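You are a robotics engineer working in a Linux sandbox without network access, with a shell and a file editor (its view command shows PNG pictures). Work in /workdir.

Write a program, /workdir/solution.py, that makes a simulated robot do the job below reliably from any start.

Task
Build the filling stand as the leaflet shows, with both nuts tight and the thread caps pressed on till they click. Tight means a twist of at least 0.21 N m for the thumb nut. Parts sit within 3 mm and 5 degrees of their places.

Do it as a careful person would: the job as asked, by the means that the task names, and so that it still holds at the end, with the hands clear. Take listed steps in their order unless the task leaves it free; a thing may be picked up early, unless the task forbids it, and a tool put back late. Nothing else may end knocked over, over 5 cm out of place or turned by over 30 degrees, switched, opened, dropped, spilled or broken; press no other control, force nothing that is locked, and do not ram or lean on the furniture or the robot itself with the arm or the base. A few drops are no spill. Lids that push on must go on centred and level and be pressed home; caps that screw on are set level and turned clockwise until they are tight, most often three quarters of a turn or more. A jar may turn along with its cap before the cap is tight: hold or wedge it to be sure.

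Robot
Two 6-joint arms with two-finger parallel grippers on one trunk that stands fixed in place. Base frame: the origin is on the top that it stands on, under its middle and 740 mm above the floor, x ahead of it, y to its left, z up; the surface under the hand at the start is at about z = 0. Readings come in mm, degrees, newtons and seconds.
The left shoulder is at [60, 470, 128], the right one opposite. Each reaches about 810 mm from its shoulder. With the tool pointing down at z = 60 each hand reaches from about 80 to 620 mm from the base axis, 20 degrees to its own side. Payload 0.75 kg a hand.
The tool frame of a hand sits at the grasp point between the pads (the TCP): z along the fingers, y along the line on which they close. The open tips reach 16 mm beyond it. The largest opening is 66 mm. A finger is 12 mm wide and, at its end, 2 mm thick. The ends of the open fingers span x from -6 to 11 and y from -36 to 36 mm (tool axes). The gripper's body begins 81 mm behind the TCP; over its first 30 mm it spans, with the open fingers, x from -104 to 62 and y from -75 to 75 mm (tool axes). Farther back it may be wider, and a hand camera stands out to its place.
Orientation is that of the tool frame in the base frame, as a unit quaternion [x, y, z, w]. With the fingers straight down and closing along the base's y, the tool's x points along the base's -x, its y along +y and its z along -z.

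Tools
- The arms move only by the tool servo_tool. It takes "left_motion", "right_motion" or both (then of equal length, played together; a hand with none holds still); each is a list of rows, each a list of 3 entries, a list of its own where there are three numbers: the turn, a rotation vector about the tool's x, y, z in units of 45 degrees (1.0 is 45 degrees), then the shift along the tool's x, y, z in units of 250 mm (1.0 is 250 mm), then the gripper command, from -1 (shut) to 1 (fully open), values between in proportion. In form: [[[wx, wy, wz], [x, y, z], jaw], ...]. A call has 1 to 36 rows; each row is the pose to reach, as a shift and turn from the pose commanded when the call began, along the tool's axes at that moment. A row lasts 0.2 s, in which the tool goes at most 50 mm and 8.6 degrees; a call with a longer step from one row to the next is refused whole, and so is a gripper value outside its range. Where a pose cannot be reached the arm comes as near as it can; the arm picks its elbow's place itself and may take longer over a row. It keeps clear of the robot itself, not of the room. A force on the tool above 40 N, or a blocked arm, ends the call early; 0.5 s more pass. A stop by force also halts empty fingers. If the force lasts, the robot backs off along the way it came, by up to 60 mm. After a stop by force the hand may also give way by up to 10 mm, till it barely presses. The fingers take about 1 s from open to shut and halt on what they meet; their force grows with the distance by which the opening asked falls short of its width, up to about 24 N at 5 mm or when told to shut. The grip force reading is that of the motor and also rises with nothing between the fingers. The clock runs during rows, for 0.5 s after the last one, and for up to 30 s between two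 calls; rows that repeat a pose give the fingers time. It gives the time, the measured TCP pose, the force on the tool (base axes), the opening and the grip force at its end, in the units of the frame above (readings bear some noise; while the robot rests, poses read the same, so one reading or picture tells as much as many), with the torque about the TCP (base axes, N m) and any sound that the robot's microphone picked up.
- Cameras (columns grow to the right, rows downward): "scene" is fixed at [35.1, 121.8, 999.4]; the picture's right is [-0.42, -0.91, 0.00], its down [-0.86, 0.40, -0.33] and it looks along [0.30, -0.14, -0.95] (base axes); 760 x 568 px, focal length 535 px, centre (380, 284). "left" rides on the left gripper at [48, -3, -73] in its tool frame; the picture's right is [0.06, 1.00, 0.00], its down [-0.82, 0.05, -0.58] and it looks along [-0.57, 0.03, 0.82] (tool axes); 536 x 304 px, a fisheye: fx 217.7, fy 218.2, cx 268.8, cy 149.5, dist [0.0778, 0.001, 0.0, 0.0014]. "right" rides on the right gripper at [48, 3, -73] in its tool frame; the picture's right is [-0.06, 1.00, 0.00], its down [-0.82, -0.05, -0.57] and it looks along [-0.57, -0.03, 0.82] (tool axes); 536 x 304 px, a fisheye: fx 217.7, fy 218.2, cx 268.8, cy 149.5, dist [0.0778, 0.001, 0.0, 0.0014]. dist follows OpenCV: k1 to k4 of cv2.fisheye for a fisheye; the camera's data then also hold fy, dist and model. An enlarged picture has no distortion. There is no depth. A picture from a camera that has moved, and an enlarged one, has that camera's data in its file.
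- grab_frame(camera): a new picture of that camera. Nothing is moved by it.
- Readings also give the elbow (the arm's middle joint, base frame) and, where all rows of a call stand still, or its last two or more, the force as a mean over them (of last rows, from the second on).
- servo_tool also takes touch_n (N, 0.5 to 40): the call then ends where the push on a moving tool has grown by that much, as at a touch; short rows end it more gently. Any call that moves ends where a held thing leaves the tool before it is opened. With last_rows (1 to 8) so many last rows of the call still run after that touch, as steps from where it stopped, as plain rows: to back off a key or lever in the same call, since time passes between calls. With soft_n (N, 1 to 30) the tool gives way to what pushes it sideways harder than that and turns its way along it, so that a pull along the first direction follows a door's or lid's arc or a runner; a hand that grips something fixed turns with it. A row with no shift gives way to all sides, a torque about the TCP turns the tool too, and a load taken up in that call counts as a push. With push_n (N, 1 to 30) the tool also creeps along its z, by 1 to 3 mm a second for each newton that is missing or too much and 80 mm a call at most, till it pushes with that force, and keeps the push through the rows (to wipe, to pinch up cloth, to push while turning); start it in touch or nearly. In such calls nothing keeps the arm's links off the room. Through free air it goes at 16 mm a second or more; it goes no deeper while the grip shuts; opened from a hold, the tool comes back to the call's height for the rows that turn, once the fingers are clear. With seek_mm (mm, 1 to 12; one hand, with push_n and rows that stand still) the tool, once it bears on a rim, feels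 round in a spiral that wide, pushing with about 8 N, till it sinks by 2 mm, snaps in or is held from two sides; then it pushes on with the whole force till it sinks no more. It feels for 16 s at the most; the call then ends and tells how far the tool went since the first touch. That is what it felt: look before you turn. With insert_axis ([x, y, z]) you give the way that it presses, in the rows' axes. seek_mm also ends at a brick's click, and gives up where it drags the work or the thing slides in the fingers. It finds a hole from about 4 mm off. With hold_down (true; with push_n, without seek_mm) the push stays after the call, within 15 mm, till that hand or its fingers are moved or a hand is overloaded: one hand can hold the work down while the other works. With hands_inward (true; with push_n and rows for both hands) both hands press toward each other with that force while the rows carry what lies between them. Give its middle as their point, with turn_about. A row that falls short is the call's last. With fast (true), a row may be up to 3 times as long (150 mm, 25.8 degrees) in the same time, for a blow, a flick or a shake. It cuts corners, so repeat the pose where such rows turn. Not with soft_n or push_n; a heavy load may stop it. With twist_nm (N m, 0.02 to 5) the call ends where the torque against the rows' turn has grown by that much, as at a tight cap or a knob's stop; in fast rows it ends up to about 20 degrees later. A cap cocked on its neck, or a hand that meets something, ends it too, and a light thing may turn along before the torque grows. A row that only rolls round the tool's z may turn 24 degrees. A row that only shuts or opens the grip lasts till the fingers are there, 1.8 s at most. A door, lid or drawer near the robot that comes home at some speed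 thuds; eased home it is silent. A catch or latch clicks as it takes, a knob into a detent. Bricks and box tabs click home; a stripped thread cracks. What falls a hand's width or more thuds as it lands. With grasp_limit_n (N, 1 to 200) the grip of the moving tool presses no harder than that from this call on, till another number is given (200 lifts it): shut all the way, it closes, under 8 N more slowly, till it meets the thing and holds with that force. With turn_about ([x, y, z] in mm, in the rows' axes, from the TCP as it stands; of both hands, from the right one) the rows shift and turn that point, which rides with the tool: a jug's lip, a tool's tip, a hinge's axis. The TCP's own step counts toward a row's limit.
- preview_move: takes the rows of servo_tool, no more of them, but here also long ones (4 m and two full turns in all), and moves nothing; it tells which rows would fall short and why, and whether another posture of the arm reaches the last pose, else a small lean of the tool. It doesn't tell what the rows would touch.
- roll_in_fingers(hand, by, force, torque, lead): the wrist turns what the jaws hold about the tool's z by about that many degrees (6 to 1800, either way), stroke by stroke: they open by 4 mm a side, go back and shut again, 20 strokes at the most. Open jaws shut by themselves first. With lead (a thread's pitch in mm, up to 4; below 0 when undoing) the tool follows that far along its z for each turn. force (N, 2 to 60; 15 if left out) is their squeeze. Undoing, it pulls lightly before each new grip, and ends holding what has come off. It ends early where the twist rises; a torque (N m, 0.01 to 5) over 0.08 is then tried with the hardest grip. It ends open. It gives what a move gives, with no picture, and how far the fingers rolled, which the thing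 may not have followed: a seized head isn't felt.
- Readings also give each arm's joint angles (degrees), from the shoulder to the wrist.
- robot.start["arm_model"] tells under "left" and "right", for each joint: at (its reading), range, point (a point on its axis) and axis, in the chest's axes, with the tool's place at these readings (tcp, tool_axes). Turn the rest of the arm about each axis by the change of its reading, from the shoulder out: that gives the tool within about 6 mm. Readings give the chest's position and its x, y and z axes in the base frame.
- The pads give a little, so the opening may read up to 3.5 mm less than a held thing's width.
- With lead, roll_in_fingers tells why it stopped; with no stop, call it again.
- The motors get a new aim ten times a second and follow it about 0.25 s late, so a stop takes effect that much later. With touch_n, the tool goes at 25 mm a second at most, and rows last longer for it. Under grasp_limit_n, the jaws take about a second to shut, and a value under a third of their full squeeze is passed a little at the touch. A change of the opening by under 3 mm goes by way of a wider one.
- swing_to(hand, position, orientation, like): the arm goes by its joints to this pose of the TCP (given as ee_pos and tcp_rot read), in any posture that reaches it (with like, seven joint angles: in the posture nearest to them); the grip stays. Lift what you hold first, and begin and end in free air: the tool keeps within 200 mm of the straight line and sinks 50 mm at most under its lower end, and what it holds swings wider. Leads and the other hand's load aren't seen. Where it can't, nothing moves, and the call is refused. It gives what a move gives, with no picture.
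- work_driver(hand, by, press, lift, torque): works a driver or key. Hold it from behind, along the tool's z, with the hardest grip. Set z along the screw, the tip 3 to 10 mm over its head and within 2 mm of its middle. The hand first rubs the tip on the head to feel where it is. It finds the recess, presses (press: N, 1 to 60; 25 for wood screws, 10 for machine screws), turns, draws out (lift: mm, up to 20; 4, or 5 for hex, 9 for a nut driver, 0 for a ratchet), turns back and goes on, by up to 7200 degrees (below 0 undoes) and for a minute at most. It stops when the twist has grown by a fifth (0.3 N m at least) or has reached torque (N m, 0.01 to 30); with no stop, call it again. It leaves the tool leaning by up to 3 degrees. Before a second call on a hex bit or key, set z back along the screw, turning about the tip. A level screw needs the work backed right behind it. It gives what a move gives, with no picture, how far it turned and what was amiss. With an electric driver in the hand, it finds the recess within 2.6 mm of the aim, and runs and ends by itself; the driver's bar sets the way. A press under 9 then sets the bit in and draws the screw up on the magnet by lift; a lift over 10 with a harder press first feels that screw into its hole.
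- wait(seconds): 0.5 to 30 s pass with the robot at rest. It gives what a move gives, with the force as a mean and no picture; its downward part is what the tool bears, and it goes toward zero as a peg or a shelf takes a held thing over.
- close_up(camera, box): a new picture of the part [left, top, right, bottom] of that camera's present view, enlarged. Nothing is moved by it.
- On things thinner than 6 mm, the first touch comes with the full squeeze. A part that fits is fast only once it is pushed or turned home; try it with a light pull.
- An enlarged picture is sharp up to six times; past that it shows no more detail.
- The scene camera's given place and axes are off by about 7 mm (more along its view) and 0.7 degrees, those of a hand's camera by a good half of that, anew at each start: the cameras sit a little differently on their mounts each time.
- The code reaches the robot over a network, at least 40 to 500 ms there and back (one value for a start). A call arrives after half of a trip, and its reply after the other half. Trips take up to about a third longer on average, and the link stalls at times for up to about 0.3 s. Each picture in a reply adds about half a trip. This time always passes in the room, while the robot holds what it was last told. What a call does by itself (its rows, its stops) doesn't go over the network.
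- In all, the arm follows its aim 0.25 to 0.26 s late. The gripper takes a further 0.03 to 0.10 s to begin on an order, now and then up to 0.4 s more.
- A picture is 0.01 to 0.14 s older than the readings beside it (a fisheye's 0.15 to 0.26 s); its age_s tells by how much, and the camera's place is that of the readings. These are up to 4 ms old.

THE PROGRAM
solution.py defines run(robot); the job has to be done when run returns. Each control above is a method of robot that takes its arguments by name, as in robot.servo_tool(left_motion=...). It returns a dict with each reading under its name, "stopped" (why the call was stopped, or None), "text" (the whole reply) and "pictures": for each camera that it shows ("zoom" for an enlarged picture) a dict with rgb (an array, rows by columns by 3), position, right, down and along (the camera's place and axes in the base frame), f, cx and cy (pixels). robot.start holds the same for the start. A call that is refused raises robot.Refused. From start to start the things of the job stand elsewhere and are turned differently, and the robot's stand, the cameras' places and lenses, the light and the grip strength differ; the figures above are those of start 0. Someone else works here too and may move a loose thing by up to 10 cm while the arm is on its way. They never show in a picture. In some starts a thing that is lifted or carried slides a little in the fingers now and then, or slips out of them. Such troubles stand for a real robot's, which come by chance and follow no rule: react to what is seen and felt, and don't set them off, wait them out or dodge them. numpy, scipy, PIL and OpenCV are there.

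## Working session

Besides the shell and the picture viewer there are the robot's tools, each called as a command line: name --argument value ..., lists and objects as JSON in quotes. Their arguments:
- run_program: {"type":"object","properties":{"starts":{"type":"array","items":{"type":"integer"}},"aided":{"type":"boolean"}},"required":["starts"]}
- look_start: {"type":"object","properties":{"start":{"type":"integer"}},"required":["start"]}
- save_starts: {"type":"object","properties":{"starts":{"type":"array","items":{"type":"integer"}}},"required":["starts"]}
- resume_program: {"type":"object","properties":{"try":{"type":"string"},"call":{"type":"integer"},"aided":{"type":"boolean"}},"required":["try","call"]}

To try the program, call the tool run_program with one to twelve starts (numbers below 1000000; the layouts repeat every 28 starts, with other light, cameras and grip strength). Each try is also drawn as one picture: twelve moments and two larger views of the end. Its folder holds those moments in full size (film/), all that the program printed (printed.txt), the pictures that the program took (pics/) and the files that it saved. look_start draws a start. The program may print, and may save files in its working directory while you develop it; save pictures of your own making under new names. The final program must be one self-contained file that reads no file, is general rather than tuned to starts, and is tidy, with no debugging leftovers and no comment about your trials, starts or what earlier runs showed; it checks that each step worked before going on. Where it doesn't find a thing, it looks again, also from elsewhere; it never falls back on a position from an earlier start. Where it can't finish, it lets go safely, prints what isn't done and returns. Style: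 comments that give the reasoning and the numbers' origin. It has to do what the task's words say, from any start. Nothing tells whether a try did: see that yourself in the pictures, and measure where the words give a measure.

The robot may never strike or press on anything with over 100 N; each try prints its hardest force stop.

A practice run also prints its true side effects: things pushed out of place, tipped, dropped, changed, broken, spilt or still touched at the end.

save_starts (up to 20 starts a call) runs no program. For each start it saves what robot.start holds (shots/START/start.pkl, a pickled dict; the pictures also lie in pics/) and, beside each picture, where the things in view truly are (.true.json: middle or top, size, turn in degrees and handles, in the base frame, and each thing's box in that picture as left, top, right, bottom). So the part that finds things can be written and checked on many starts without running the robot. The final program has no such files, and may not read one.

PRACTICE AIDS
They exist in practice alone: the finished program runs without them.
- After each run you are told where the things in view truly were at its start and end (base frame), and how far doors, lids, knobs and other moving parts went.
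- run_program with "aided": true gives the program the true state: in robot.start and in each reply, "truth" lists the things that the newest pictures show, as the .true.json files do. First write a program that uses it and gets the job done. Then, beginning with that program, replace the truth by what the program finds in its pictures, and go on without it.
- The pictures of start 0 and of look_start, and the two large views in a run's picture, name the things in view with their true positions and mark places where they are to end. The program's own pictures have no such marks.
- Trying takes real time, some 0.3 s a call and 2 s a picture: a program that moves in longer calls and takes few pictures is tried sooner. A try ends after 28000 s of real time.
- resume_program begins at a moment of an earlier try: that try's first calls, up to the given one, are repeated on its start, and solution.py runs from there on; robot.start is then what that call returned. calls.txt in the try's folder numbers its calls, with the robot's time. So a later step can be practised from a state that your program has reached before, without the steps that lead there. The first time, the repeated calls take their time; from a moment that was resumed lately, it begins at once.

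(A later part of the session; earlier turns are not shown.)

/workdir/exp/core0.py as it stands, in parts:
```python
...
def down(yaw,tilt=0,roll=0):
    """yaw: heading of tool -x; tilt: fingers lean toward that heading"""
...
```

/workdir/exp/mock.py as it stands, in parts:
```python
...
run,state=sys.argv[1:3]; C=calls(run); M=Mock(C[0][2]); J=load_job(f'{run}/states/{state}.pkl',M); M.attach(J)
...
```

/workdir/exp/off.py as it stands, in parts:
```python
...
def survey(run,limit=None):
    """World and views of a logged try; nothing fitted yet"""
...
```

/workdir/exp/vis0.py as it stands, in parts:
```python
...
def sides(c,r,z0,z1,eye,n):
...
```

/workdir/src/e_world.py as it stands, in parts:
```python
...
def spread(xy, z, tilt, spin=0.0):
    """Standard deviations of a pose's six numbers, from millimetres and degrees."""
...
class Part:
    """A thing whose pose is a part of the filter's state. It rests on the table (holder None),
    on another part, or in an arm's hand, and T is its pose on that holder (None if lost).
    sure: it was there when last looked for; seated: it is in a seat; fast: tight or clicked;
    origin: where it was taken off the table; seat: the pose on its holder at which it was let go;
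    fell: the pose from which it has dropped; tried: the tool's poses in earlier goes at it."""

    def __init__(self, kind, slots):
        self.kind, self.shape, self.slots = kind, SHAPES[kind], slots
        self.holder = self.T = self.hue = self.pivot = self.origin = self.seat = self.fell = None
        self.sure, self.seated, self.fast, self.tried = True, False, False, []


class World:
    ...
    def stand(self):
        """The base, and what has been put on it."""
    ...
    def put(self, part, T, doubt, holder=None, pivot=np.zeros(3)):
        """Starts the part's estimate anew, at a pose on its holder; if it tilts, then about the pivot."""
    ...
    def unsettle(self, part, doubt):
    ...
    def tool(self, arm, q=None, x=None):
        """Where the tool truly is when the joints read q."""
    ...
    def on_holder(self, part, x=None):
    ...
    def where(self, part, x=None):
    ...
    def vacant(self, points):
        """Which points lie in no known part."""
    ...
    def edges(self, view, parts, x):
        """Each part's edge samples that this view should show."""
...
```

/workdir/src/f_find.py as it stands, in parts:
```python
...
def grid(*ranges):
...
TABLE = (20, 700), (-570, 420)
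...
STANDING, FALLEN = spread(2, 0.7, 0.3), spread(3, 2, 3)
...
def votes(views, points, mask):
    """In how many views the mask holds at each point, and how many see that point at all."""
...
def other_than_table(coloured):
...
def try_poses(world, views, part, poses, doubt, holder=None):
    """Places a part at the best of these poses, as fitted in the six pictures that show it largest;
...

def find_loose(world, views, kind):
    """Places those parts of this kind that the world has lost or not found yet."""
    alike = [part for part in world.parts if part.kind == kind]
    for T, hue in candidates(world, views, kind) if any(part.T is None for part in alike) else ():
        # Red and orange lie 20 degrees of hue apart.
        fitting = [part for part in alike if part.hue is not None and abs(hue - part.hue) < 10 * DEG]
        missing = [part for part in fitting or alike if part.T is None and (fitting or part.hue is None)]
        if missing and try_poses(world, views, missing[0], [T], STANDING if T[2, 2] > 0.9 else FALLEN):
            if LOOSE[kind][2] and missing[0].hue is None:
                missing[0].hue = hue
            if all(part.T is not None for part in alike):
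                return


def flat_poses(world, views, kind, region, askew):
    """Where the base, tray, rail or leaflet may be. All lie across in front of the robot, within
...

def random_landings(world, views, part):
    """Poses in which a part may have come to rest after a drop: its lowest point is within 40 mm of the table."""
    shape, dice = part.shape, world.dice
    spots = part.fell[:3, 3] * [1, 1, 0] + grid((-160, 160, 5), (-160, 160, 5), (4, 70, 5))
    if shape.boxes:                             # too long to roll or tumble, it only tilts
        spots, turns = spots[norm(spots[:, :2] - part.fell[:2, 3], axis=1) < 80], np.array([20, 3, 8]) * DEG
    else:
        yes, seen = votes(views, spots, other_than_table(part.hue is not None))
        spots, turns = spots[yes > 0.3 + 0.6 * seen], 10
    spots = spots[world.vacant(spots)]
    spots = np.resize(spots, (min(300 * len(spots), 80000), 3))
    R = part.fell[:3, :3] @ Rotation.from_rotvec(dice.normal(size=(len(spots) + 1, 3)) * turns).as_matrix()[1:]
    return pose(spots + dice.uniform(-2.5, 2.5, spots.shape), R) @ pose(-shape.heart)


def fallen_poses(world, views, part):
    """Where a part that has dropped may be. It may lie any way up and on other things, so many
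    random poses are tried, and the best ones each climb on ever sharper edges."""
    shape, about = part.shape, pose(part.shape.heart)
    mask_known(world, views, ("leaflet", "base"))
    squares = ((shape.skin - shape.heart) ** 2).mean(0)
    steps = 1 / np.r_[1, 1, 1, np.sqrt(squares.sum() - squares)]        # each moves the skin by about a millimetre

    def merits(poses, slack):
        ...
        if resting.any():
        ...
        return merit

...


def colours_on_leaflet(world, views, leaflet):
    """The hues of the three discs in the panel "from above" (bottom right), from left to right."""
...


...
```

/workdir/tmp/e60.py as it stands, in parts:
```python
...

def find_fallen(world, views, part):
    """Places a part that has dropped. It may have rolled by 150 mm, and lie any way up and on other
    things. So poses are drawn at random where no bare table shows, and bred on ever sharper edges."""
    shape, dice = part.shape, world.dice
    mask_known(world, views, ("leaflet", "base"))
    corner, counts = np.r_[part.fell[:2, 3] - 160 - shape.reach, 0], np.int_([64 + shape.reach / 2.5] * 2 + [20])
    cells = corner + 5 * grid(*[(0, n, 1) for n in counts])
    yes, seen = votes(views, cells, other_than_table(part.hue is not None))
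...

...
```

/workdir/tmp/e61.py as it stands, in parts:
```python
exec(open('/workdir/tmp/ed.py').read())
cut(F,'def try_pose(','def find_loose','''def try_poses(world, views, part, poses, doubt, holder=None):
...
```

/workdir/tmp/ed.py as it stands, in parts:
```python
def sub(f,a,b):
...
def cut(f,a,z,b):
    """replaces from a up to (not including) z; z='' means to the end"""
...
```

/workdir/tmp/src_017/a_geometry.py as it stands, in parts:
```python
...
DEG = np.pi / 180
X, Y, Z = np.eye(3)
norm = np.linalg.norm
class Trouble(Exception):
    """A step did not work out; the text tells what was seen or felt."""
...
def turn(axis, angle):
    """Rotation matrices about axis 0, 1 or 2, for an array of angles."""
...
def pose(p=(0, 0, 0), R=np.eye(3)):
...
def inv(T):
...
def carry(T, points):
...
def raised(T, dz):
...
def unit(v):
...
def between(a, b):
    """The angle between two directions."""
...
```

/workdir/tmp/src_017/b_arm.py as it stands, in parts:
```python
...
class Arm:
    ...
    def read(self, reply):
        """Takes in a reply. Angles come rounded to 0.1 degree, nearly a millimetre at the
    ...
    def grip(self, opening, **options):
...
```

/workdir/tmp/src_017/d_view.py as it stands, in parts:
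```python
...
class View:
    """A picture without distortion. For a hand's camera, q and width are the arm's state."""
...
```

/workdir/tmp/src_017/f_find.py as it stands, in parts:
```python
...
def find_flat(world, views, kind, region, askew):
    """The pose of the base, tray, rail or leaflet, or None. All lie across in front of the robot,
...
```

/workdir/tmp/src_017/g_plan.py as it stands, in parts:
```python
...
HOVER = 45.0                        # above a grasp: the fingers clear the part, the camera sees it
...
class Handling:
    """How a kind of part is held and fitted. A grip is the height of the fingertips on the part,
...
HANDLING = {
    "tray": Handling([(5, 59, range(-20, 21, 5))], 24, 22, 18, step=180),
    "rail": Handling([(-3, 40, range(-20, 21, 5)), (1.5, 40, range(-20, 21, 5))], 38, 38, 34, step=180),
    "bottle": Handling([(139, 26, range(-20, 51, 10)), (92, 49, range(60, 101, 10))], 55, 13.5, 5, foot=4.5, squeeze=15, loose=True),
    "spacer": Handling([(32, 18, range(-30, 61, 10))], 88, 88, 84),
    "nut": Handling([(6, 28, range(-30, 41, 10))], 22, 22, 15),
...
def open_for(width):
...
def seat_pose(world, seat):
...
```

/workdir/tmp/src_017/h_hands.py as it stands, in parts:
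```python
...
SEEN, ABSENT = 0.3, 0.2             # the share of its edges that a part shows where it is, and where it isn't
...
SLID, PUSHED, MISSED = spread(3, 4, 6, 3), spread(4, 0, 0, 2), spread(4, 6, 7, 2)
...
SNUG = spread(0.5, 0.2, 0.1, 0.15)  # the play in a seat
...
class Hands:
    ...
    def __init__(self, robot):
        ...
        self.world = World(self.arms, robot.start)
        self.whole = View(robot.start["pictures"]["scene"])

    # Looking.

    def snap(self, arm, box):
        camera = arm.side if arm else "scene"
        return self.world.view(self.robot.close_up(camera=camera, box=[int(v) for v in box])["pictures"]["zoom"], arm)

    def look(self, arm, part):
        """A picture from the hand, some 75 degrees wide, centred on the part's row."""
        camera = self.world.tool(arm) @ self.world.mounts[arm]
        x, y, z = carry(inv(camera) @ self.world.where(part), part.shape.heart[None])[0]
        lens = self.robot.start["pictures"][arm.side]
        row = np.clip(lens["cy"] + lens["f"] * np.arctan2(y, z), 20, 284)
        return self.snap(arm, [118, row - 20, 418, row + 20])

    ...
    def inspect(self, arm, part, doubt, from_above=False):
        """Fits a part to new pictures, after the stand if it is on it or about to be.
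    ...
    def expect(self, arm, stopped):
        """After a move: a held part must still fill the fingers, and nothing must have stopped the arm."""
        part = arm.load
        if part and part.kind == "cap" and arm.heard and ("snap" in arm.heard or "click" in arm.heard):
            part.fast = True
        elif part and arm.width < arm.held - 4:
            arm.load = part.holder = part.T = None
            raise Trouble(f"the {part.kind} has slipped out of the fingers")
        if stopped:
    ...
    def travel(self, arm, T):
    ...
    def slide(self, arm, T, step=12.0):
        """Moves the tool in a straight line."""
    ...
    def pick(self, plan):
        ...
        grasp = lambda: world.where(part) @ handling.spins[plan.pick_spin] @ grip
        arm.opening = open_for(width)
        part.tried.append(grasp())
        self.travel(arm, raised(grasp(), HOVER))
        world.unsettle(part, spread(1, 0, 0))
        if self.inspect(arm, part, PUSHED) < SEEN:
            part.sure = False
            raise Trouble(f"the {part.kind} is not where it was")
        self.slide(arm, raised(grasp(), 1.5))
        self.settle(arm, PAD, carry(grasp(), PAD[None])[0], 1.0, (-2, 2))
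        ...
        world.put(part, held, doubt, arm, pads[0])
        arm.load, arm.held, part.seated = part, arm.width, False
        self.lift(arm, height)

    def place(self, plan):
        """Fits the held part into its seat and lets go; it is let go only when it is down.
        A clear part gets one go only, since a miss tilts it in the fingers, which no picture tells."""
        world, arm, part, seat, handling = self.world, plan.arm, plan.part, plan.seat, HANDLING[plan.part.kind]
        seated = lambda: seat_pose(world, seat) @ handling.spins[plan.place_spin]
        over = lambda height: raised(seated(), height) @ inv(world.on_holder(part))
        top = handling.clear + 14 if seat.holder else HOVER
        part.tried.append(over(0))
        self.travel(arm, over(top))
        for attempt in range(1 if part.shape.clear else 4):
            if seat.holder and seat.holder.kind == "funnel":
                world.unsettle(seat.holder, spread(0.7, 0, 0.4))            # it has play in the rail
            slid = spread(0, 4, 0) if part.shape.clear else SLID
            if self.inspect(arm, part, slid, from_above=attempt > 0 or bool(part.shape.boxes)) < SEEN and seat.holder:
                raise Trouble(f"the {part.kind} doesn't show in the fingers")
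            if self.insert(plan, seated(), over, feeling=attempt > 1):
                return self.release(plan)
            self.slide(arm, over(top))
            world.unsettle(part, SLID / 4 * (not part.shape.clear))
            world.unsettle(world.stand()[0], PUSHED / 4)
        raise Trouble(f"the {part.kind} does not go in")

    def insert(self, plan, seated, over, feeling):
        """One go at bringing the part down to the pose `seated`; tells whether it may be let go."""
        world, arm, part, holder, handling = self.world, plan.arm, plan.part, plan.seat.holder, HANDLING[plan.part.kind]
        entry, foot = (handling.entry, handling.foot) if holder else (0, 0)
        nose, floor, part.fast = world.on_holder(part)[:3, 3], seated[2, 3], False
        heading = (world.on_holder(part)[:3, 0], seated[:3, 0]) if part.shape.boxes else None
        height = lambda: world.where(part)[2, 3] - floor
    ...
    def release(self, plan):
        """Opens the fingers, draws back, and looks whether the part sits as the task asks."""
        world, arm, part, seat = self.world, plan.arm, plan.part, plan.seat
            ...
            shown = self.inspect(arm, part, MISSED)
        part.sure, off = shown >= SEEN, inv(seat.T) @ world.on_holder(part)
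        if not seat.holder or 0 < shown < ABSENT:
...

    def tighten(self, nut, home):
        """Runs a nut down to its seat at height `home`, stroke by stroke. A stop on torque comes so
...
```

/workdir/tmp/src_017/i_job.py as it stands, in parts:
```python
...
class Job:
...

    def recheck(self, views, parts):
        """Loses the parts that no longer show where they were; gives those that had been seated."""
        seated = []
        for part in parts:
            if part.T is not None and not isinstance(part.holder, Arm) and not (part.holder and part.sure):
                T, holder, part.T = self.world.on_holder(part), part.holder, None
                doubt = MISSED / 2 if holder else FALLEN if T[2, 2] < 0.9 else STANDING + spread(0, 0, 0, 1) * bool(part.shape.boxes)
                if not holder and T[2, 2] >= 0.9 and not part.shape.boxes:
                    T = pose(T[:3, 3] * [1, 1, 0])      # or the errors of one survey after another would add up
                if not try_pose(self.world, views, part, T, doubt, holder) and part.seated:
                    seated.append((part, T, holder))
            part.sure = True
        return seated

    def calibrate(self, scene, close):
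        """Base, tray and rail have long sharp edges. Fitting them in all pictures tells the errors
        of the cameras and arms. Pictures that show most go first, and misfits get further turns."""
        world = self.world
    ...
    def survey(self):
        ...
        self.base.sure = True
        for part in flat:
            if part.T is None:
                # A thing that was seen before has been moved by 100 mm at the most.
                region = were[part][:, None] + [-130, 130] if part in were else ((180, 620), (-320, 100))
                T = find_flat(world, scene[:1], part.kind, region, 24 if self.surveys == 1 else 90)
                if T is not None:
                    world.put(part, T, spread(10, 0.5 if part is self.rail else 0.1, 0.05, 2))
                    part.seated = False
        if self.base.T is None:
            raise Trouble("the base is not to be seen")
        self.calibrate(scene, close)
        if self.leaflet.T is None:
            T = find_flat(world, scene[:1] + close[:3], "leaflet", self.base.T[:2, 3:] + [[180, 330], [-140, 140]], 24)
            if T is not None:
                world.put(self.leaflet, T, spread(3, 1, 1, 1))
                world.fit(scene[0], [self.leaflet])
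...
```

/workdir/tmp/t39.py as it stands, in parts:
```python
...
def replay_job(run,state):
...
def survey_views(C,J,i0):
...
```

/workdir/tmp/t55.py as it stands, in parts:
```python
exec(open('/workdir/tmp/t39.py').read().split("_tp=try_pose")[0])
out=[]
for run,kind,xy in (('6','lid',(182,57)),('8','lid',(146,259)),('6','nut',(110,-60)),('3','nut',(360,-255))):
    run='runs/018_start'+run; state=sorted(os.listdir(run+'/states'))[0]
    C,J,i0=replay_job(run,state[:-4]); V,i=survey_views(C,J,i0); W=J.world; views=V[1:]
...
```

```bash
cd /workdir; cat > tmp/e62.py <<'EOF'
exec(open('/workdir/tmp/ed.py').read())
# --- finder
cut(F,'def random_landings(','def fallen_poses(','''def random_landings(world, views, part):
    """Poses in which a part may have come to rest near the way on which it dropped. A long part
    neither rolls nor tumbles; it only tilts."""
    shape, dice = part.shape, world.dice
    reach, turns = (80, np.array([20, 3, 8]) * DEG) if shape.boxes else (160, 10)
    ground = grid((*TABLE[0], 5), (*TABLE[1], 5), (0, 1, 1))
    ground = ground[cdist(ground[:, :2], part.fell[:, :2, 3]).min(1) < reach]
    spots = np.vstack([ground + height * Z for height in range(4, 70, 5)])
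    yes, seen = votes(views, spots, other_than_table(part.hue is not None))
    spots = spots[yes > 0.3 + 0.6 * seen]
    spots = spots[world.vacant(spots)]
    spots = np.resize(spots, (min(300 * len(spots), 80000), 3))
    R = part.fell[cdist(spots[:, :2], part.fell[:, :2, 3]).argmin(1), :3, :3]
    R = R @ Rotation.from_rotvec(dice.normal(size=(len(spots) + 1, 3)) * turns).as_matrix()[1:]
    return pose(spots + dice.uniform(-2.5, 2.5, spots.shape), R) @ pose(-shape.heart)


''')
sub(F,'''    """Where a part that has dropped may be. It may lie any way up and on other things, so many
    random poses are tried, and the best ones each climb on ever sharper edges."""''','''    """Where a part that has dropped may be. It may lie any way up, and on other things up to 40 mm
    high. So many random poses are tried, and the best ones each climb on ever sharper edges."""''')
sub(F,'def colours_on_leaflet(','''def find_fallen(world, views, part):
    """Weighs where the plain search has put a dropped part against where else it may lie."""
    found, part.T = [] if part.T is None else [world.where(part)], None
    try_poses(world, views, part, found + fallen_poses(world, views, part), FALLEN / 2 + spread(0, 0, 0, bool(part.shape.boxes)))


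def colours_on_leaflet(''')
sub(E,"fell: the pose from which it has dropped;","fell: its poses on the way on which it dropped;")
# --- hands
cut(H,'    def snap(self','    def look(self','''    def snap(self, arm, box):
        """A picture is older than its readings, so it is taken again if the arm has just sagged."""
        for _ in range(3):
            before = arm.tool(arm.q) if arm else None
            reply = self.robot.close_up(camera=arm.side if arm else "scene", box=[int(v) for v in box])
            view = self.world.view(reply["pictures"]["zoom"], arm)
            if not arm or norm((arm.tool(arm.q) - before)[:3, 3]) < 2.5:
                break
        return view

''')
sub(H,'''        part = arm.load
        if part and part.kind == "cap"''','''        part, way, self.checked[arm] = arm.load, np.linspace(self.checked[arm], arm.q, 12), arm.q
        if part and part.kind == "cap"''')
sub(H,'''            arm.load = part.holder = part.T = None
''','''            part.fell = self.world.tool(arm, way) @ self.world.on_holder(part)
            arm.load = part.holder = part.T = None
''')
sub(H,'''        self.whole = View(robot.start["pictures"]["scene"])
''','''        self.whole = View(robot.start["pictures"]["scene"])
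        self.checked = {arm: arm.q for arm in self.arms}        # the posture at the end of the last move
''')
sub(H,'''        arm.opening = open_for(width)
        part.tried.append(grasp())
        self.travel(arm, raised(grasp(), HOVER))
''','''        # If the part lies tilted, the hand comes in along its sides.
        above = lambda height: pose(height * unit(Z - grasp()[:3, 1] * grasp()[2, 1])) @ grasp()
        arm.opening = open_for(width)
        part.tried.append(grasp())
        self.travel(arm, above(HOVER))
''')
sub(H,'self.slide(arm, raised(grasp(), 1.5))','self.slide(arm, above(1.5))')
sub(H,'arm.load, arm.held, part.seated = part, arm.width, False','arm.load, arm.held, part.seated, part.fell = part, arm.width, False, None')
cut(H,'        part.sure, off = shown >= SEEN','    def tighten(','''        part.sure, part.seat = shown >= SEEN, seat.T
        if seat.holder and not 0 < shown < ABSENT:
            self.judge(part)

    def judge(self, part):
        """Notes whether a part sits in its seat as the task asks."""
        off = inv(part.seat) @ self.world.on_holder(part)
        if part.kind == "nut":                   # anywhere on its stud will do, as turning takes it down
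            part.seated = norm(off[:2, 3]) < 3
        else:
            # A clear part is placed less exactly by a picture; but if it isn't down, it is 13 mm up.
            near = norm(off[:3, 3]) < (7 if part.shape.clear else 3)
            part.seated = part.fast if part.kind == "cap" else near and between(off[:3, 2], Z) < 4 * DEG
            if part.seated and part.kind != "funnel":    # the seat holds it more exactly than the picture tells
                self.world.put(part, part.seat, SNUG, part.holder)

''')
sub(H,'''        part.sure = False
        self.expect(arm, arm.grip(open_for(HANDLING''','''        part.sure, part.seat = False, seat.T
        self.expect(arm, arm.grip(open_for(HANDLING''')
sub(H,'        part.sure, part.seat = shown >= SEEN, seat.T\n','        part.sure = shown >= SEEN\n')
sub(H,'"""Opens the fingers, draws back, and looks whether the part sits as the task asks."""','"""Opens the fingers, draws back, and looks how the part sits."""')
# --- plan
sub(G,'Handling([(5, 59, range(-20, 21, 5))], 24','Handling([(5, 59, range(-20, 21, 5)), (15.5, 59, range(-20, 21, 5))], 24')
# --- job
cut(I,'    def recheck(','    def calibrate(','''    def recheck(self, views, parts):
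        """Loses the parts that no longer show where they were; gives those that had been seated."""
        seated = []
        for part in parts:
            if part.T is not None and not isinstance(part.holder, Arm) and not (part.seated and part.sure):
                T, holder, part.T = self.world.on_holder(part), part.holder, None
                doubt = MISSED / 2 if holder else FALLEN if T[2, 2] < 0.9 else STANDING + spread(0, 0, 0, bool(part.shape.boxes))
                if not holder and T[2, 2] >= 0.9 and not part.shape.boxes:
                    T = pose(T[:3, 3] * [1, 1, 0])      # or the errors of one survey after another would add up
                if not try_poses(self.world, views, part, [T] + [part.seat] * bool(holder and not part.seated), doubt, holder):
                    seated += [(part, T, holder)] * part.seated
                elif holder and not part.seated:
                    self.hands.judge(part)
            part.sure = True
        return seated

''')
cut(I,'        for part in flat:\n            if part.T is None:','        if self.base.T is None:','''        for part in flat:
            if part.T is None:
                # A thing that was seen before has been moved by 100 mm at the most.
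                region = were[part][:, None] + [-130, 130] if part in were else ((180, 620), (-320, 100))
                poses = flat_poses(world, scene[:1], part.kind, region, 24 if self.surveys == 1 else 90)
                doubt = spread(10, 0.5 if part is self.rail else 0.1, 0.05, 2)
                if world.clutter:                       # the cameras are calibrated, so a find can be checked
                    try_poses(world, views, part, list(poses), doubt)
                elif (T := next(poses, None)) is not None:
                    world.put(part, T, doubt)
''')
sub(I,'''            T = find_flat(world, scene[:1] + close[:3], "leaflet", self.base.T[:2, 3:] + [[180, 330], [-140, 140]], 24)
            if T is not None:
''','''            for T in flat_poses(world, scene[:1] + close[:3], "leaflet", self.base.T[:2, 3:] + [[180, 330], [-140, 140]], 24):
''')
sub(I,'''            find_loose(world, views, kind)
''','''            find_loose(world, views, kind)
        for part in world.parts:
            if part.fell is not None and not part.shape.clear:      # a clear one would be seen everywhere
                find_fallen(world, views, part)
''')
EOF
python3 tmp/e62.py; sed -n 1,30p src/a_geometry.py; cat exp/off.py; cat tmp/t39.py; cat exp/trace.py
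```

```text
"""Builds the filling stand: tray, bottles, spacers, rail, nuts, caps, funnels, strainers, lids.

The arms' readings are off by millimetres and degrees, the fits have half a millimetre of play.
So one Kalman filter holds the errors of arms and cameras together with the poses of all parts,
and is fed by fitting the parts' edges to pictures. Every step is planned against that model,
aimed from a last close picture, and checked before the next begins. Units: mm, radians, N.
"""
import collections
import contextlib
import functools
import itertools

import cv2
import numpy as np
from scipy import ndimage
from scipy.spatial import ConvexHull
from scipy.spatial.transform import Rotation

DEG = np.pi / 180
X, Y, Z = np.eye(3)
norm = np.linalg.norm


class Trouble(Exception):
    """A step did not work out; the text tells what was seen or felt."""


# ------------------------------------------------------------------------------------ geometry

def turn(axis, angle):
# offline helpers: loads the library and the logged calls of a try
import sys,glob,pickle,json,time,os
sys.path.insert(0,'/workdir')
for _f in sorted(glob.glob('/workdir/src/*.py')): exec(compile(open(_f).read(),_f,'exec'))
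from mont import mont
np.set_printoptions(precision=2,suppress=True,linewidth=190)
def calls(run):
    out=[]; f=open(run+'/calls.pkl','rb')
    while True:
        try: out.append(pickle.load(f))
        except Exception: break
    files=sorted([p for p in glob.glob(run+'/pics/*.png') if '/000_' not in p],key=lambda p:int(os.path.basename(p).split('_')[0])); i=0
    for n,k,r,t in out:
        if isinstance(r,dict):
            for cam,p in r['pictures'].items():
                if n=='start': p['file']=f'{run}/pics/000_{cam}.png'
                else: p['file']=files[i] if i<len(files) else None; i+=1
    return out
def rgb(p): return cv2.imread(p['file'])[...,::-1].copy()
class Fake:
    class Refused(Exception): pass
    def __init__(s,st): s.start=st
def survey(run,limit=None):
    """World and views of a logged try; nothing fitted yet"""
    C=calls(run); robot=Fake(C[0][2]); arms=[Arm(robot,s) for s in('right','left')]; W=World(arms,robot.start); V=[]
    for n,k,r,t in C[1:]:
        if not isinstance(r,dict): continue
        if 'time' in r and not r['pictures']:
            for a in arms: a.read(r)
        for p in r['pictures'].values():
            if 'dist' in p and p.get('model')=='fisheye': continue
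            arm={'right':arms[0],'left':arms[1]}.get(k['camera']); p=dict(p,rgb=rgb(p)); v=W.view(p,arm); v.file=p['file']; V.append(v)
            if limit and len(V)>=limit: return C,W,V
    return C,W,V
def draw(W,v,parts=None,s=1.5,fingers=False):
    im=cv2.resize(cv2.imread(v.file),None,fx=s,fy=s,interpolation=cv2.INTER_CUBIC); parts=parts or W.parts; T=v.T
    E=W.edges(v,parts,W.x); T2=v.T; v.T=T
    dot=lambda u,c: cv2.circle(im,tuple(np.round(((u+.5)*s-.5)*8).astype(int).tolist()),5,c,-1,cv2.LINE_AA,3)
    for p,e in zip(parts,E):
        for u in v.project(carry(W.where(p),e[:,:3])): dot(u,(255,0,255))
    if fingers and v.arm:
        for sd in(1,-1):
            F=FINGER*[1,sd,1]+[0,sd*v.width/2,0]; uv=v.project(carry(W.tool(v.arm,v.q),F[:12]))
            cv2.polylines(im,[cv2.convexHull(((uv+.5)*s).astype(np.int32))],True,(0,255,255))
    return im
def truth(run):
    return calls(run)[0][2].get('truth')
def calibrated(run):
    C,W,V=survey(run,20); tr={t['name']:t for t in truth(run)}
    P=[W.add(k,pose([*tr[n]['centre'][:2],z],turn(2,tr[n]['yaw']*DEG)),spread(2,dz,.05,1)) for k,n,z,dz in(('base','stand base',0,.1),('tray','drip tray',0,.1),('rail','funnel rail',14,.5))]
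    out=[[W.fit(v,P) for v in V] for rep in range(2)]
    return C,W,V,np.array(out)
def ortho(V,z=0,s=1.,xs=(-50,780),ys=(-620,620)):
    y,x=np.meshgrid(np.arange(ys[1],ys[0],-1/s),np.arange(xs[1],xs[0],-1/s)); Q=np.stack([x,y,0*x+z],-1); L=[]
    for v in V:
        uv=v.project(Q); a=sample(v.lab,uv); a[~v.inside(uv)]=np.nan; L.append(a)
    return L
def restore(W,f):
    x,P,parts=pickle.load(open(f,'rb'))
    for k,T,h in parts: p=W.add(k); p.T=T; p.hue=h or None; p.pivot=np.zeros(3)
    W.x,W.P=x,P
import pickle as _pk
def load_job(path, robot):
    class U(_pk.Unpickler):
        def persistent_load(s, i):
            return robot if i == 'robot' else SHAPES[i[6:]] if i.startswith('shape') else globals()[i[6:]]
    J=U(open(path, 'rb')).load()
    for p in (J[0] if isinstance(J,tuple) else J.world).parts:
        if getattr(p,'pivot',None) is None: p.pivot=np.zeros(3)
    return J
def view_at(J,C,i):
    for n,k,r,t in C[i::-1]:
        if isinstance(r,dict) and 'right_ee_pos' in r:
            for a in J.arms: a.read(r)
            break
    p=C[i][2]['pictures']['zoom']; arm={'right':J.arms[0],'left':J.arms[1]}.get(C[i][1]['camera']); v=J.world.view(dict(p,rgb=rgb(p)),arm); v.file=p['file']; return v
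def load_fit(run,C,i):
    W,v,parts,sus,least=load_job(f'{run}/fits/{i:04d}.pkl',Fake(C[0][2])); W.P=np.float64(W.P)
    p=C[i][2]['pictures'].get('zoom') or C[i][2]['pictures']['scene']; u=View(dict(p,rgb=rgb(p))); v.lab,v.field,v.file=u.lab,u.field,p['file']
    return W,v,parts,sus,least
def fits(run): return [int(os.path.basename(f)[:4]) for f in sorted(glob.glob(run+'/fits/*.pkl'))]
# replays a survey from a state: RUN STATE
exec(open('/workdir/exp/off.py').read())
def replay_job(run,state):
    C=calls(run); i0=int(state[:4])
    class R:
        class Refused(Exception): pass
        start=C[0][2]; i=i0
    J=load_job(f'{run}/states/{state}.pkl',R)
    for p in J.world.parts: p.tried=getattr(p,'tried',[]); p.origin=getattr(p,'origin',None)
    return C,J,i0
def survey_views(C,J,i0):
    V=[]; i=i0+1; W=J.world
    while i<len(C):
        n,k,r,t=C[i]
        if isinstance(r,dict):
            if 'right_ee_pos' in r and not r['pictures']:
                for a in J.arms: a.read(r)
            for p in r['pictures'].values() if n in('close_up','grab_frame') else ():
                arm={'right':J.arms[0],'left':J.arms[1]}.get(k['camera'])
                if arm and k['box']!=[110,0,426,130]: return V,i
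                if not arm and V and V[-1].arm: return V,i
                v=W.view(dict(p,rgb=rgb(p)),arm); v.file=p['file']; V.append(v)
        i+=1
    return V,i
_tp=try_pose
def try_pose(world, views, part, T, doubt, holder=None):
    f=world.fit; sh=[]
    world.fit=lambda *a,**k:(sh.append(f(*a,**k)),sh[-1])[1]
    r=_tp(world,views,part,T,doubt,holder); del world.fit
    if part.kind=='bottle': print('  try',r,carry(T,77*Z[None])[0].round(),T[:3,2].round(2),np.array(sh).ravel(),r and carry(world.where(part),77*Z[None])[0].round())
    return r
if __name__=='__main__' and len(sys.argv)>2:
  for run,state in zip(sys.argv[1::2],sys.argv[2::2]):
    C,J,i0=replay_job('runs/'+run,state); V,i=survey_views(C,J,i0); print(run,len(V),[(t['centre'],t['tilt'],t['yaw']) for t in C[i0][2]['truth'] if 'bottle' in t['name']])
    J.pictures=lambda:(V[:7],V[7:]); J.surveys+=1; t=time.time(); J.survey(); print('  t %.0f'%(time.time()-t),[p.kind for p in J.world.parts if p.T is None])


# ---- development only: traces and saved states ----
import os as _os, pickle as _pk, time as _tm, sys as _sys, traceback as _tb, marshal as _ms, types as _ty
np.set_printoptions(precision=2, suppress=True, linewidth=200)
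_LOG = open('trace.txt', 'w')
def LOG(*a):
    print('%4d' % COUNT[0], *a, file=_LOG, flush=True)
def overlay(W, v, parts, tag):
    im = cv2.cvtColor(np.uint8(np.clip(cv2.cvtColor(v.lab, cv2.COLOR_Lab2RGB), 0, 1) * 255), cv2.COLOR_RGB2BGR)
    for i, (p, e) in enumerate(zip(parts, W.edges(v, parts, W.x))):
        for u in v.project(carry(W.where(p), e[:, :3])):
            cv2.circle(im, tuple(np.round(u * 8).astype(int).tolist()), 5, (255, 0, 255) if i == 0 else (0, 255, 255), -1, cv2.LINE_AA, 3)
    cv2.imwrite('ov_%04d_%s.jpg' % (COUNT[0], tag), im)
def tw(T):
    t = to_twist(T); return np.r_[t[:3], t[3:] / DEG]
def rel(s, P):
    d = (s.world.where(P.part) - seat_pose(s.world, P.seat))[:3, 3]; y = unit(s.world.tool(P.arm)[:3, 1] * [1, 1, 0])
    return np.array([d @ np.cross(Z, y), d @ y, d[2]]).round(1)
def wrap(cls, name):
    def deco(g):
        f = getattr(cls, name); setattr(cls, name, lambda s, *a, **k: g(f, s, *a, **k))
    return deco
_LAST = ['']
@wrap(World, 'refit')
def _(f, s, view, parts, doubt, least):
    _os.makedirs('fits', exist_ok=True); stand = parts[0].kind == 'base'
    if _JOB[0] and not _os.path.exists('fits/%04d.pkl' % COUNT[0]):
        with open('fits/%04d.pkl' % COUNT[0], 'wb') as o:
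            keep = s.clutter, s.P, view.lab, view.field; s.clutter = view.lab = view.field = None; s.P = np.float32(s.P)
            try: _P(o).dump((s, view, parts, doubt, least))
            except Exception as e: LOG('no dump', repr(e))
            s.clutter, s.P, view.lab, view.field = keep
    before = s.on_holder(parts[0]); r = f(s, view, parts, doubt, least); moved = tw(inv(before) @ s.on_holder(parts[0])).round(1)
    if stand:
        _LAST[0] = 'stand%.0f %s' % (100 * r, moved[[0, 1, 5]] if norm(moved) > 1 else '')
        return r
    LOG('   fit', parts[0].kind, 'held' if isinstance(parts[0].holder, Arm) else 'seated' if parts[0].holder else 'loose', 'hand' if view.arm else 'scene',
        '%s%.0f' % (parts[0].kind[0], 100 * r), 'moved', moved, _LAST[0]); _LAST[0] = ''
    overlay(s, view, parts + [p for p in s.stand() if parts[0].holder and p is not parts[0]], parts[0].kind + ('' if view.arm else '_scene'))
    return r
@wrap(Hands, 'press')
def _(f, s, arm, force, **k):
    b = rel(s, s.plan); f(s, arm, force, **k); LOG('   press', force, k, b, '->', rel(s, s.plan))
@wrap(Hands, 'settle')
def _(f, s, arm, point, target, *a, **k):
    n = COUNT[0]; m = lambda: carry(s.world.tool(arm), point[None])[0] - target
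    b = m()
    try: f(s, arm, point, target, *a, **k)
    finally: LOG('   settle', b.round(1), '->', m().round(1), COUNT[0] - n)
@wrap(Hands, 'sink')
def _(f, s, arm, point, height, *a):
    n = COUNT[0]; m = lambda: carry(s.world.tool(arm), point[None])[0] - height * Z
    b = m(); r = f(s, arm, point, height, *a); P = s.plan
    LOG('   sink %.1f -> %.1f' % (b[2], r), 'rel', rel(s, P), COUNT[0] - n); return r
@wrap(Arm, 'read')
def _(f, s, reply):
    f(s, reply)
    if reply is not s.robot.start and (reply.get('stopped') or reply.get('heard')): LOG('   !!', reply.get('stopped'), reply.get('heard'), 'w', s.width)
@wrap(Arm, 'grip')
def _(f, s, w, **k):
    r = f(s, w, **k)
    if not w: LOG('   grip', s.width)
    return r
@wrap(Hands, 'pick')
def _(f, s, P):
    g = HANDLING[P.part.kind].grips[P.grip]
    LOG('PICK', P.part.kind, s.world.where(P.part)[:3, 3].round(), P.arm.side, 'cost %.1f lean %.0f' % (P.cost, between(-g[:3, 2], Z) / DEG), 'to', seat_pose(s.world, P.seat)[:3, 3].round()); return f(s, P)
@wrap(Hands, 'place')
def _(f, s, P):
    s.plan = P; f(s, P); LOG('PLACED', P.part.kind, 'seated', P.part.seated, 'sure', P.part.sure, 'fast', P.part.fast, tw(inv(P.seat.T) @ s.world.on_holder(P.part)).round(1))
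@wrap(Job, 'survey')
def _(f, s):
    t = _tm.process_time(); old = {p: s.world.where(p) for p in s.world.placed()}; f(s); new = s.world.placed()
    LOG('SURVEY', len(new), 'missing', [p.kind for p in s.world.parts if p not in new], 'cpu %.0f' % (_tm.process_time() - t), np.round(np.array(s.hues or 0) / DEG),
        [(p.kind, tw(s.world.where(p)).round().tolist()) for p in new if old and (p not in old or norm((old[p] - s.world.where(p))[:3, 3]) > 4)])
class _P(_pk.Pickler):
    def persistent_id(s, o):
        if o is _JOB[0].robot: return 'robot'
        if isinstance(o, Shape): return 'shape ' + [k for k, v in SHAPES.items() if v is o][0]
        if isinstance(o, type) and o.__name__ in ('Arm', 'World', 'Part', 'Hands', 'Job', 'View', 'Errors', 'Seat', 'Plan', 'Clutter', 'Solid'): return 'class ' + o.__name__
    def reducer_override(s, o):
        if type(o).__name__ in ('Errors', 'Seat', 'Plan'): return type(o), tuple(o)
        if type(o).__name__ in ('Arm', 'World', 'Part', 'Hands', 'Job', 'View', 'Clutter', 'Solid'): return object.__new__, (type(o),), o.__dict__
        return NotImplemented
def load_job(path, robot):
    class U(_pk.Unpickler):
        def persistent_load(s, i):
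            return robot if i == 'robot' else SHAPES[i[6:]] if i.startswith('shape') else globals()[i[6:]]
    return U(open(path, 'rb')).load()
_JOB = [None]
@wrap(Job, 'advance')
def _(f, s, kind):
    _JOB[0] = s; _os.makedirs('states', exist_ok=True); whole = s.hands.whole; whole.lab = whole.field = None
    try:
        with open('states/%04d_%s.pkl' % (COUNT[0], kind), 'wb') as o: _P(o).dump(s)
    except Exception as e: LOG('no dump', repr(e))
    try:
        return f(s, kind)
    except Trouble as e:
        LOG('TROUBLE', e); raise
    except Exception as e:
        LOG('EXC', _tb.format_exc()); raise
@wrap(Hands, 'tighten')
def _(f, s, nut, home):
    LOG('TIGHTEN', s.world.where(nut)[:3, 3].round()); f(s, nut, home); LOG('TIGHT')
@wrap(Arm, 'roll')
def _(f, s, to, *a, **k):
    q = s.q[5]; r = f(s, to, *a, **k)
    if k: LOG('   roll %.0f -> %.0f (%.0f) twist %.2f w %.1f elbow %.0f' % (q / DEG, s.q[5] / DEG, to / DEG, s.twist, s.width, s.q[2] / DEG))
    return r
@wrap(Hands, 'wrench')
def _(f, s, arm, last):
    T = []; send = arm.send
    def spy(*a, **k):
        r = send(*a, **k); T.append('%.2f' % arm.twist); return r
    arm.send = spy
    try: r = f(s, arm, last)
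    finally: del arm.send
    LOG('   wrench', r, 'to %.0f w %.1f' % (arm.q[5] / DEG, arm.width), *T); return r
```

```bash
cd /workdir; cat > tmp/e63.py <<'EOF'
exec(open('/workdir/tmp/ed.py').read())
sub('src/a_geometry.py','from scipy.spatial.transform','from scipy.spatial.distance import cdist\nfrom scipy.spatial.transform')
cut(H,'    def place(self, plan):','    def insert(self','''    def place(self, plan):
        """Carries the held part to its seat and fits it; it is let go only when it is down.
        A clear part gets one go only, since a miss tilts it in the fingers, which no picture tells."""
        world, arm, part, seat, handling = self.world, plan.arm, plan.part, plan.seat, HANDLING[plan.part.kind]
        seated = lambda: seat_pose(world, seat) @ handling.spins[plan.place_spin]
        over = lambda height: raised(seated(), height) @ inv(world.on_holder(part))
        top, slid = handling.clear + 14 if seat.holder else HOVER, spread(0, 4, 0) if part.shape.clear else SLID
        part.tried.append(over(0))
        self.travel(arm, over(top))
        part.seat = seat.T
        try:
            for attempt in range(1 if part.shape.clear else 4):
                if seat.holder and seat.holder.kind == "funnel":
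                    world.unsettle(seat.holder, spread(0.7, 0, 0.4))            # it has play in the rail
                if self.inspect(arm, part, slid, from_above=attempt > 0 or bool(part.shape.boxes)) < SEEN and seat.holder:
                    raise Trouble(f"the {part.kind} doesn't show in the fingers")
                if self.insert(plan, seated(), over, feeling=attempt > 1):
                    return self.release(plan)
                self.slide(arm, over(top))
                world.unsettle(part, SLID / 4 * (not part.shape.clear))
                world.unsettle(world.stand()[0], PUSHED / 4)
            raise Trouble(f"the {part.kind} does not go in")
        finally:
            if part.T is None:          # it has slipped right over its seat, so it is looked for there first
                world.put(part, seat.T, MISSED / 2, seat.holder)
                part.sure = False

''')
sub(H,'        part.sure, part.seat = False, seat.T\n','        part.sure = False\n')
sub(H,'''        off = inv(part.seat) @ self.world.on_holder(part)
''','''        off, part.fell = inv(part.seat) @ self.world.on_holder(part), None
''')
sub(E,"seat: the pose on its holder at which it was let go;","seat: its pose on the holder if it sits right;")
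sub('exp/off.py',"        if getattr(p,'pivot',None) is None: p.pivot=np.zeros(3)\n","        if getattr(p,'pivot',None) is None: p.pivot=np.zeros(3)\n        p.seat=getattr(p,'seat',None); p.fell=getattr(p,'fell',None)\n    if not isinstance(J,tuple) and not hasattr(J.hands,'checked'): J.hands.checked={a:a.q for a in J.arms}\n")
cut('tmp/t39.py','_tp=try_pose',"if __name__",'#CUT\n')
EOF
python3 tmp/e63.py; export OMP_NUM_THREADS=1; time python3 exp/mock.py runs/014_start2 0041_tray | tail -5
cat > tmp/t56.py <<'EOF'
# the whole survey on drop states, with a way of 300 mm as 'fell': RUNS STATEINDEX
exec(open('/workdir/tmp/t39.py').read().split("#CUT")[0])
for run in sys.argv[1].split(','):
  run='runs/018_start'+run; si=int(sys.argv[2]); state=sorted(os.listdir(run+'/states'))[si]
  C,J,i0=replay_job(run,state[:-4]); V,i=survey_views(C,J,i0); W=J.world
  tr=sum([r['truth'] for n,k,r,t in C[i0:i] if isinstance(r,dict) and r.get('truth')],[])
  lost=[p for p in W.parts if p.T is None and hasattr(p,'last') and p.kind in sys.argv[3].split(',')]
  for p in lost: p.fell=np.array([pose(p.last+[20+s*.6,20+s*.8,0],turn(2,(-90+s/10)*DEG)) for s in np.linspace(-100,200,12)])
  J.pictures=lambda:(V[:7],V[7:]); J.surveys+=1; t=time.time(); J.survey(); print(run,'t %.0f'%(time.time()-t),'missing',[p.kind for p in W.parts if p.T is None])
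  for p in lost:
    if p.T is None: continue
    T=W.where(p); c=min([(x['centre'],x['tilt'],x['yaw']) for x in tr if x['name'].endswith(p.kind)],key=lambda x:norm(x[0][:2]-T[:2,3]),default=None)
    print('  ',p.kind,carry(T,p.shape.height/2*Z[None])[0].round(1),'tilt %.0f yaw %.1f'%(between(T[:3,2],Z)/DEG,np.arctan2(T[1,0],T[0,0])/DEG),'true',c,flush=True)
EOF
time python3 tmp/t56.py 0,1,2,3 0 tray
```

```text
tighten 98 [0.05, 0.05, 0.05, np.float64(0.05), np.float64(0.29), np.float64(0.35), np.float64(0.39), np.float64(0.42)]
tighten 95 [0.05, 0.05, 0.05, np.float64(0.05), np.float64(0.29), np.float64(0.35), np.float64(0.39), np.float64(0.42)]
The filling stand is built.
564 calls [None, None]
runs/018_start0 t 23 missing []
   tray [ 375.2 -106.2   17.5] tilt 14 yaw -87.2 true ([370.0, -104.0, 18.0], 15, -87.0)
runs/018_start1 t 27 missing []
   tray [ 362.4 -171.2   25.3] tilt 1 yaw -90.6 true ([367.0, -173.0, 25.0], 0, -90.0)
runs/018_start2 t 24 missing []
   tray [ 351.2 -102.4   36.8] tilt 29 yaw -84.7 true ([348.0, -105.0, 38.0], 29, -85.0)
runs/018_start3 t 24 missing ['nut']
   tray [ 359.9 -120.5   25.2] tilt 2 yaw -90.0 true ([361.0, -128.0, 25.0], 0, -91.0)
real	0m25.061s
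user	0m23.942s
sys	0m0.400s

real	1m45.650s
user	1m45.501s
sys	0m1.108s
```

```bash
cd /workdir; export OMP_NUM_THREADS=1; time timeout 560 python3 tmp/t56.py 1,3,4 0 tray,lid,nut,cap,strainer
```

```text
runs/018_start1 t 81 missing []
   tray [ 362.4 -171.2   25.3] tilt 1 yaw -90.6 true ([367.0, -173.0, 25.0], 0, -90.0)
   lid [189.5 160.   12.4] tilt 0 yaw 0.0 true ([55.0, 111.0, 13.0], 0, -28.0)
   lid [ 52.7 114.6  12.8] tilt 0 yaw 0.0 true ([55.0, 111.0, 13.0], 0, -28.0)
   strainer [ 112.  -315.    10.1] tilt 1 yaw -0.0 true ([117.0, -318.0, 9.0], 0, -130.0)
   strainer [ 448.9 -424.9    8.1] tilt 2 yaw 4.5 true ([454.0, -427.0, 9.0], 0, 156.0)
   strainer [ 592.2 -512.9    8.1] tilt 2 yaw 0.0 true ([598.0, -514.0, 9.0], 0, -40.0)
   cap [ 166.9 -159.4   10. ] tilt 7 yaw -87.9 true None
   cap [ 184.3 -243.6    5.8] tilt 19 yaw -128.2 true None
   nut [ 333.9 -366.4    7.9] tilt 0 yaw 0.0 true None
   nut [330.9 181.7   9.1] tilt 1 yaw -0.0 true None
runs/018_start3 t 78 missing ['nut']
   tray [ 359.9 -120.5   25.2] tilt 2 yaw -90.0 true ([361.0, -128.0, 25.0], 0, -91.0)
   lid [321.1 232.   11.3] tilt 1 yaw -0.0 true ([326.0, 224.0, 13.0], 0, -77.0)
   lid [150.2 203.8  13.1] tilt 0 yaw -0.0 true ([326.0, 224.0, 13.0], 0, -77.0)
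   strainer [ 458.3 -332.7    6.5] tilt 179 yaw -2.2 true ([461.0, -341.0, 9.0], 0, -79.0)
   strainer [ 405.6 -464.2   11.6] tilt 2 yaw 0.0 true ([405.0, -472.0, 9.0], 0, -155.0)
   strainer [ 597. -434.    8.] tilt 0 yaw -0.0 true ([596.0, -444.0, 9.0], 0, -156.0)
   cap [ 223.5 -224.8    5.1] tilt 0 yaw -0.0 true None
   cap [ 195.8 -457.7    5.8] tilt 1 yaw -0.0 true None
   nut [ 216.3 -130.1    7.9] tilt 1 yaw -0.0 true None
runs/018_start4 t 77 missing []
   tray [ 386.2 -115.2   18.7] tilt 17 yaw -88.9 true ([397.0, -116.0, 19.0], 18, -89.0)
   lid [86.5  2.7 12.4] tilt 0 yaw -0.0 true ([137.0, 212.0, 13.0], 0, 43.0)
   lid [523.2 178.1  11. ] tilt 0 yaw -0.0 true ([536.0, 176.0, 13.0], 0, 160.0)
   lid [124.4 212.3  12.4] tilt 0 yaw -0.0 true ([137.0, 212.0, 13.0], 0, 43.0)
   strainer [ 274.8 -317.6    9.7] tilt 1 yaw 0.0 true ([285.0, -318.0, 9.0], 0, 100.0)
   strainer [ 375.5 -448.4    9.8] tilt 1 yaw 0.0 true ([385.0, -449.0, 9.0], 0, 161.0)
   strainer [ 536.3 -395.1    8.5] tilt 1 yaw -0.0 true ([546.0, -397.0, 9.0], 0, -51.0)
   cap [ 290.7 -378.8    4.8] tilt 1 yaw -0.0 true None
   nut [ 226.6 -121.2    8.2] tilt 1 yaw -0.0 true None
   nut [430.1 222.5   9.1] tilt 1 yaw -0.0 true None
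real	4m0.960s
user	4m1.040s
sys	0m0.976s
```

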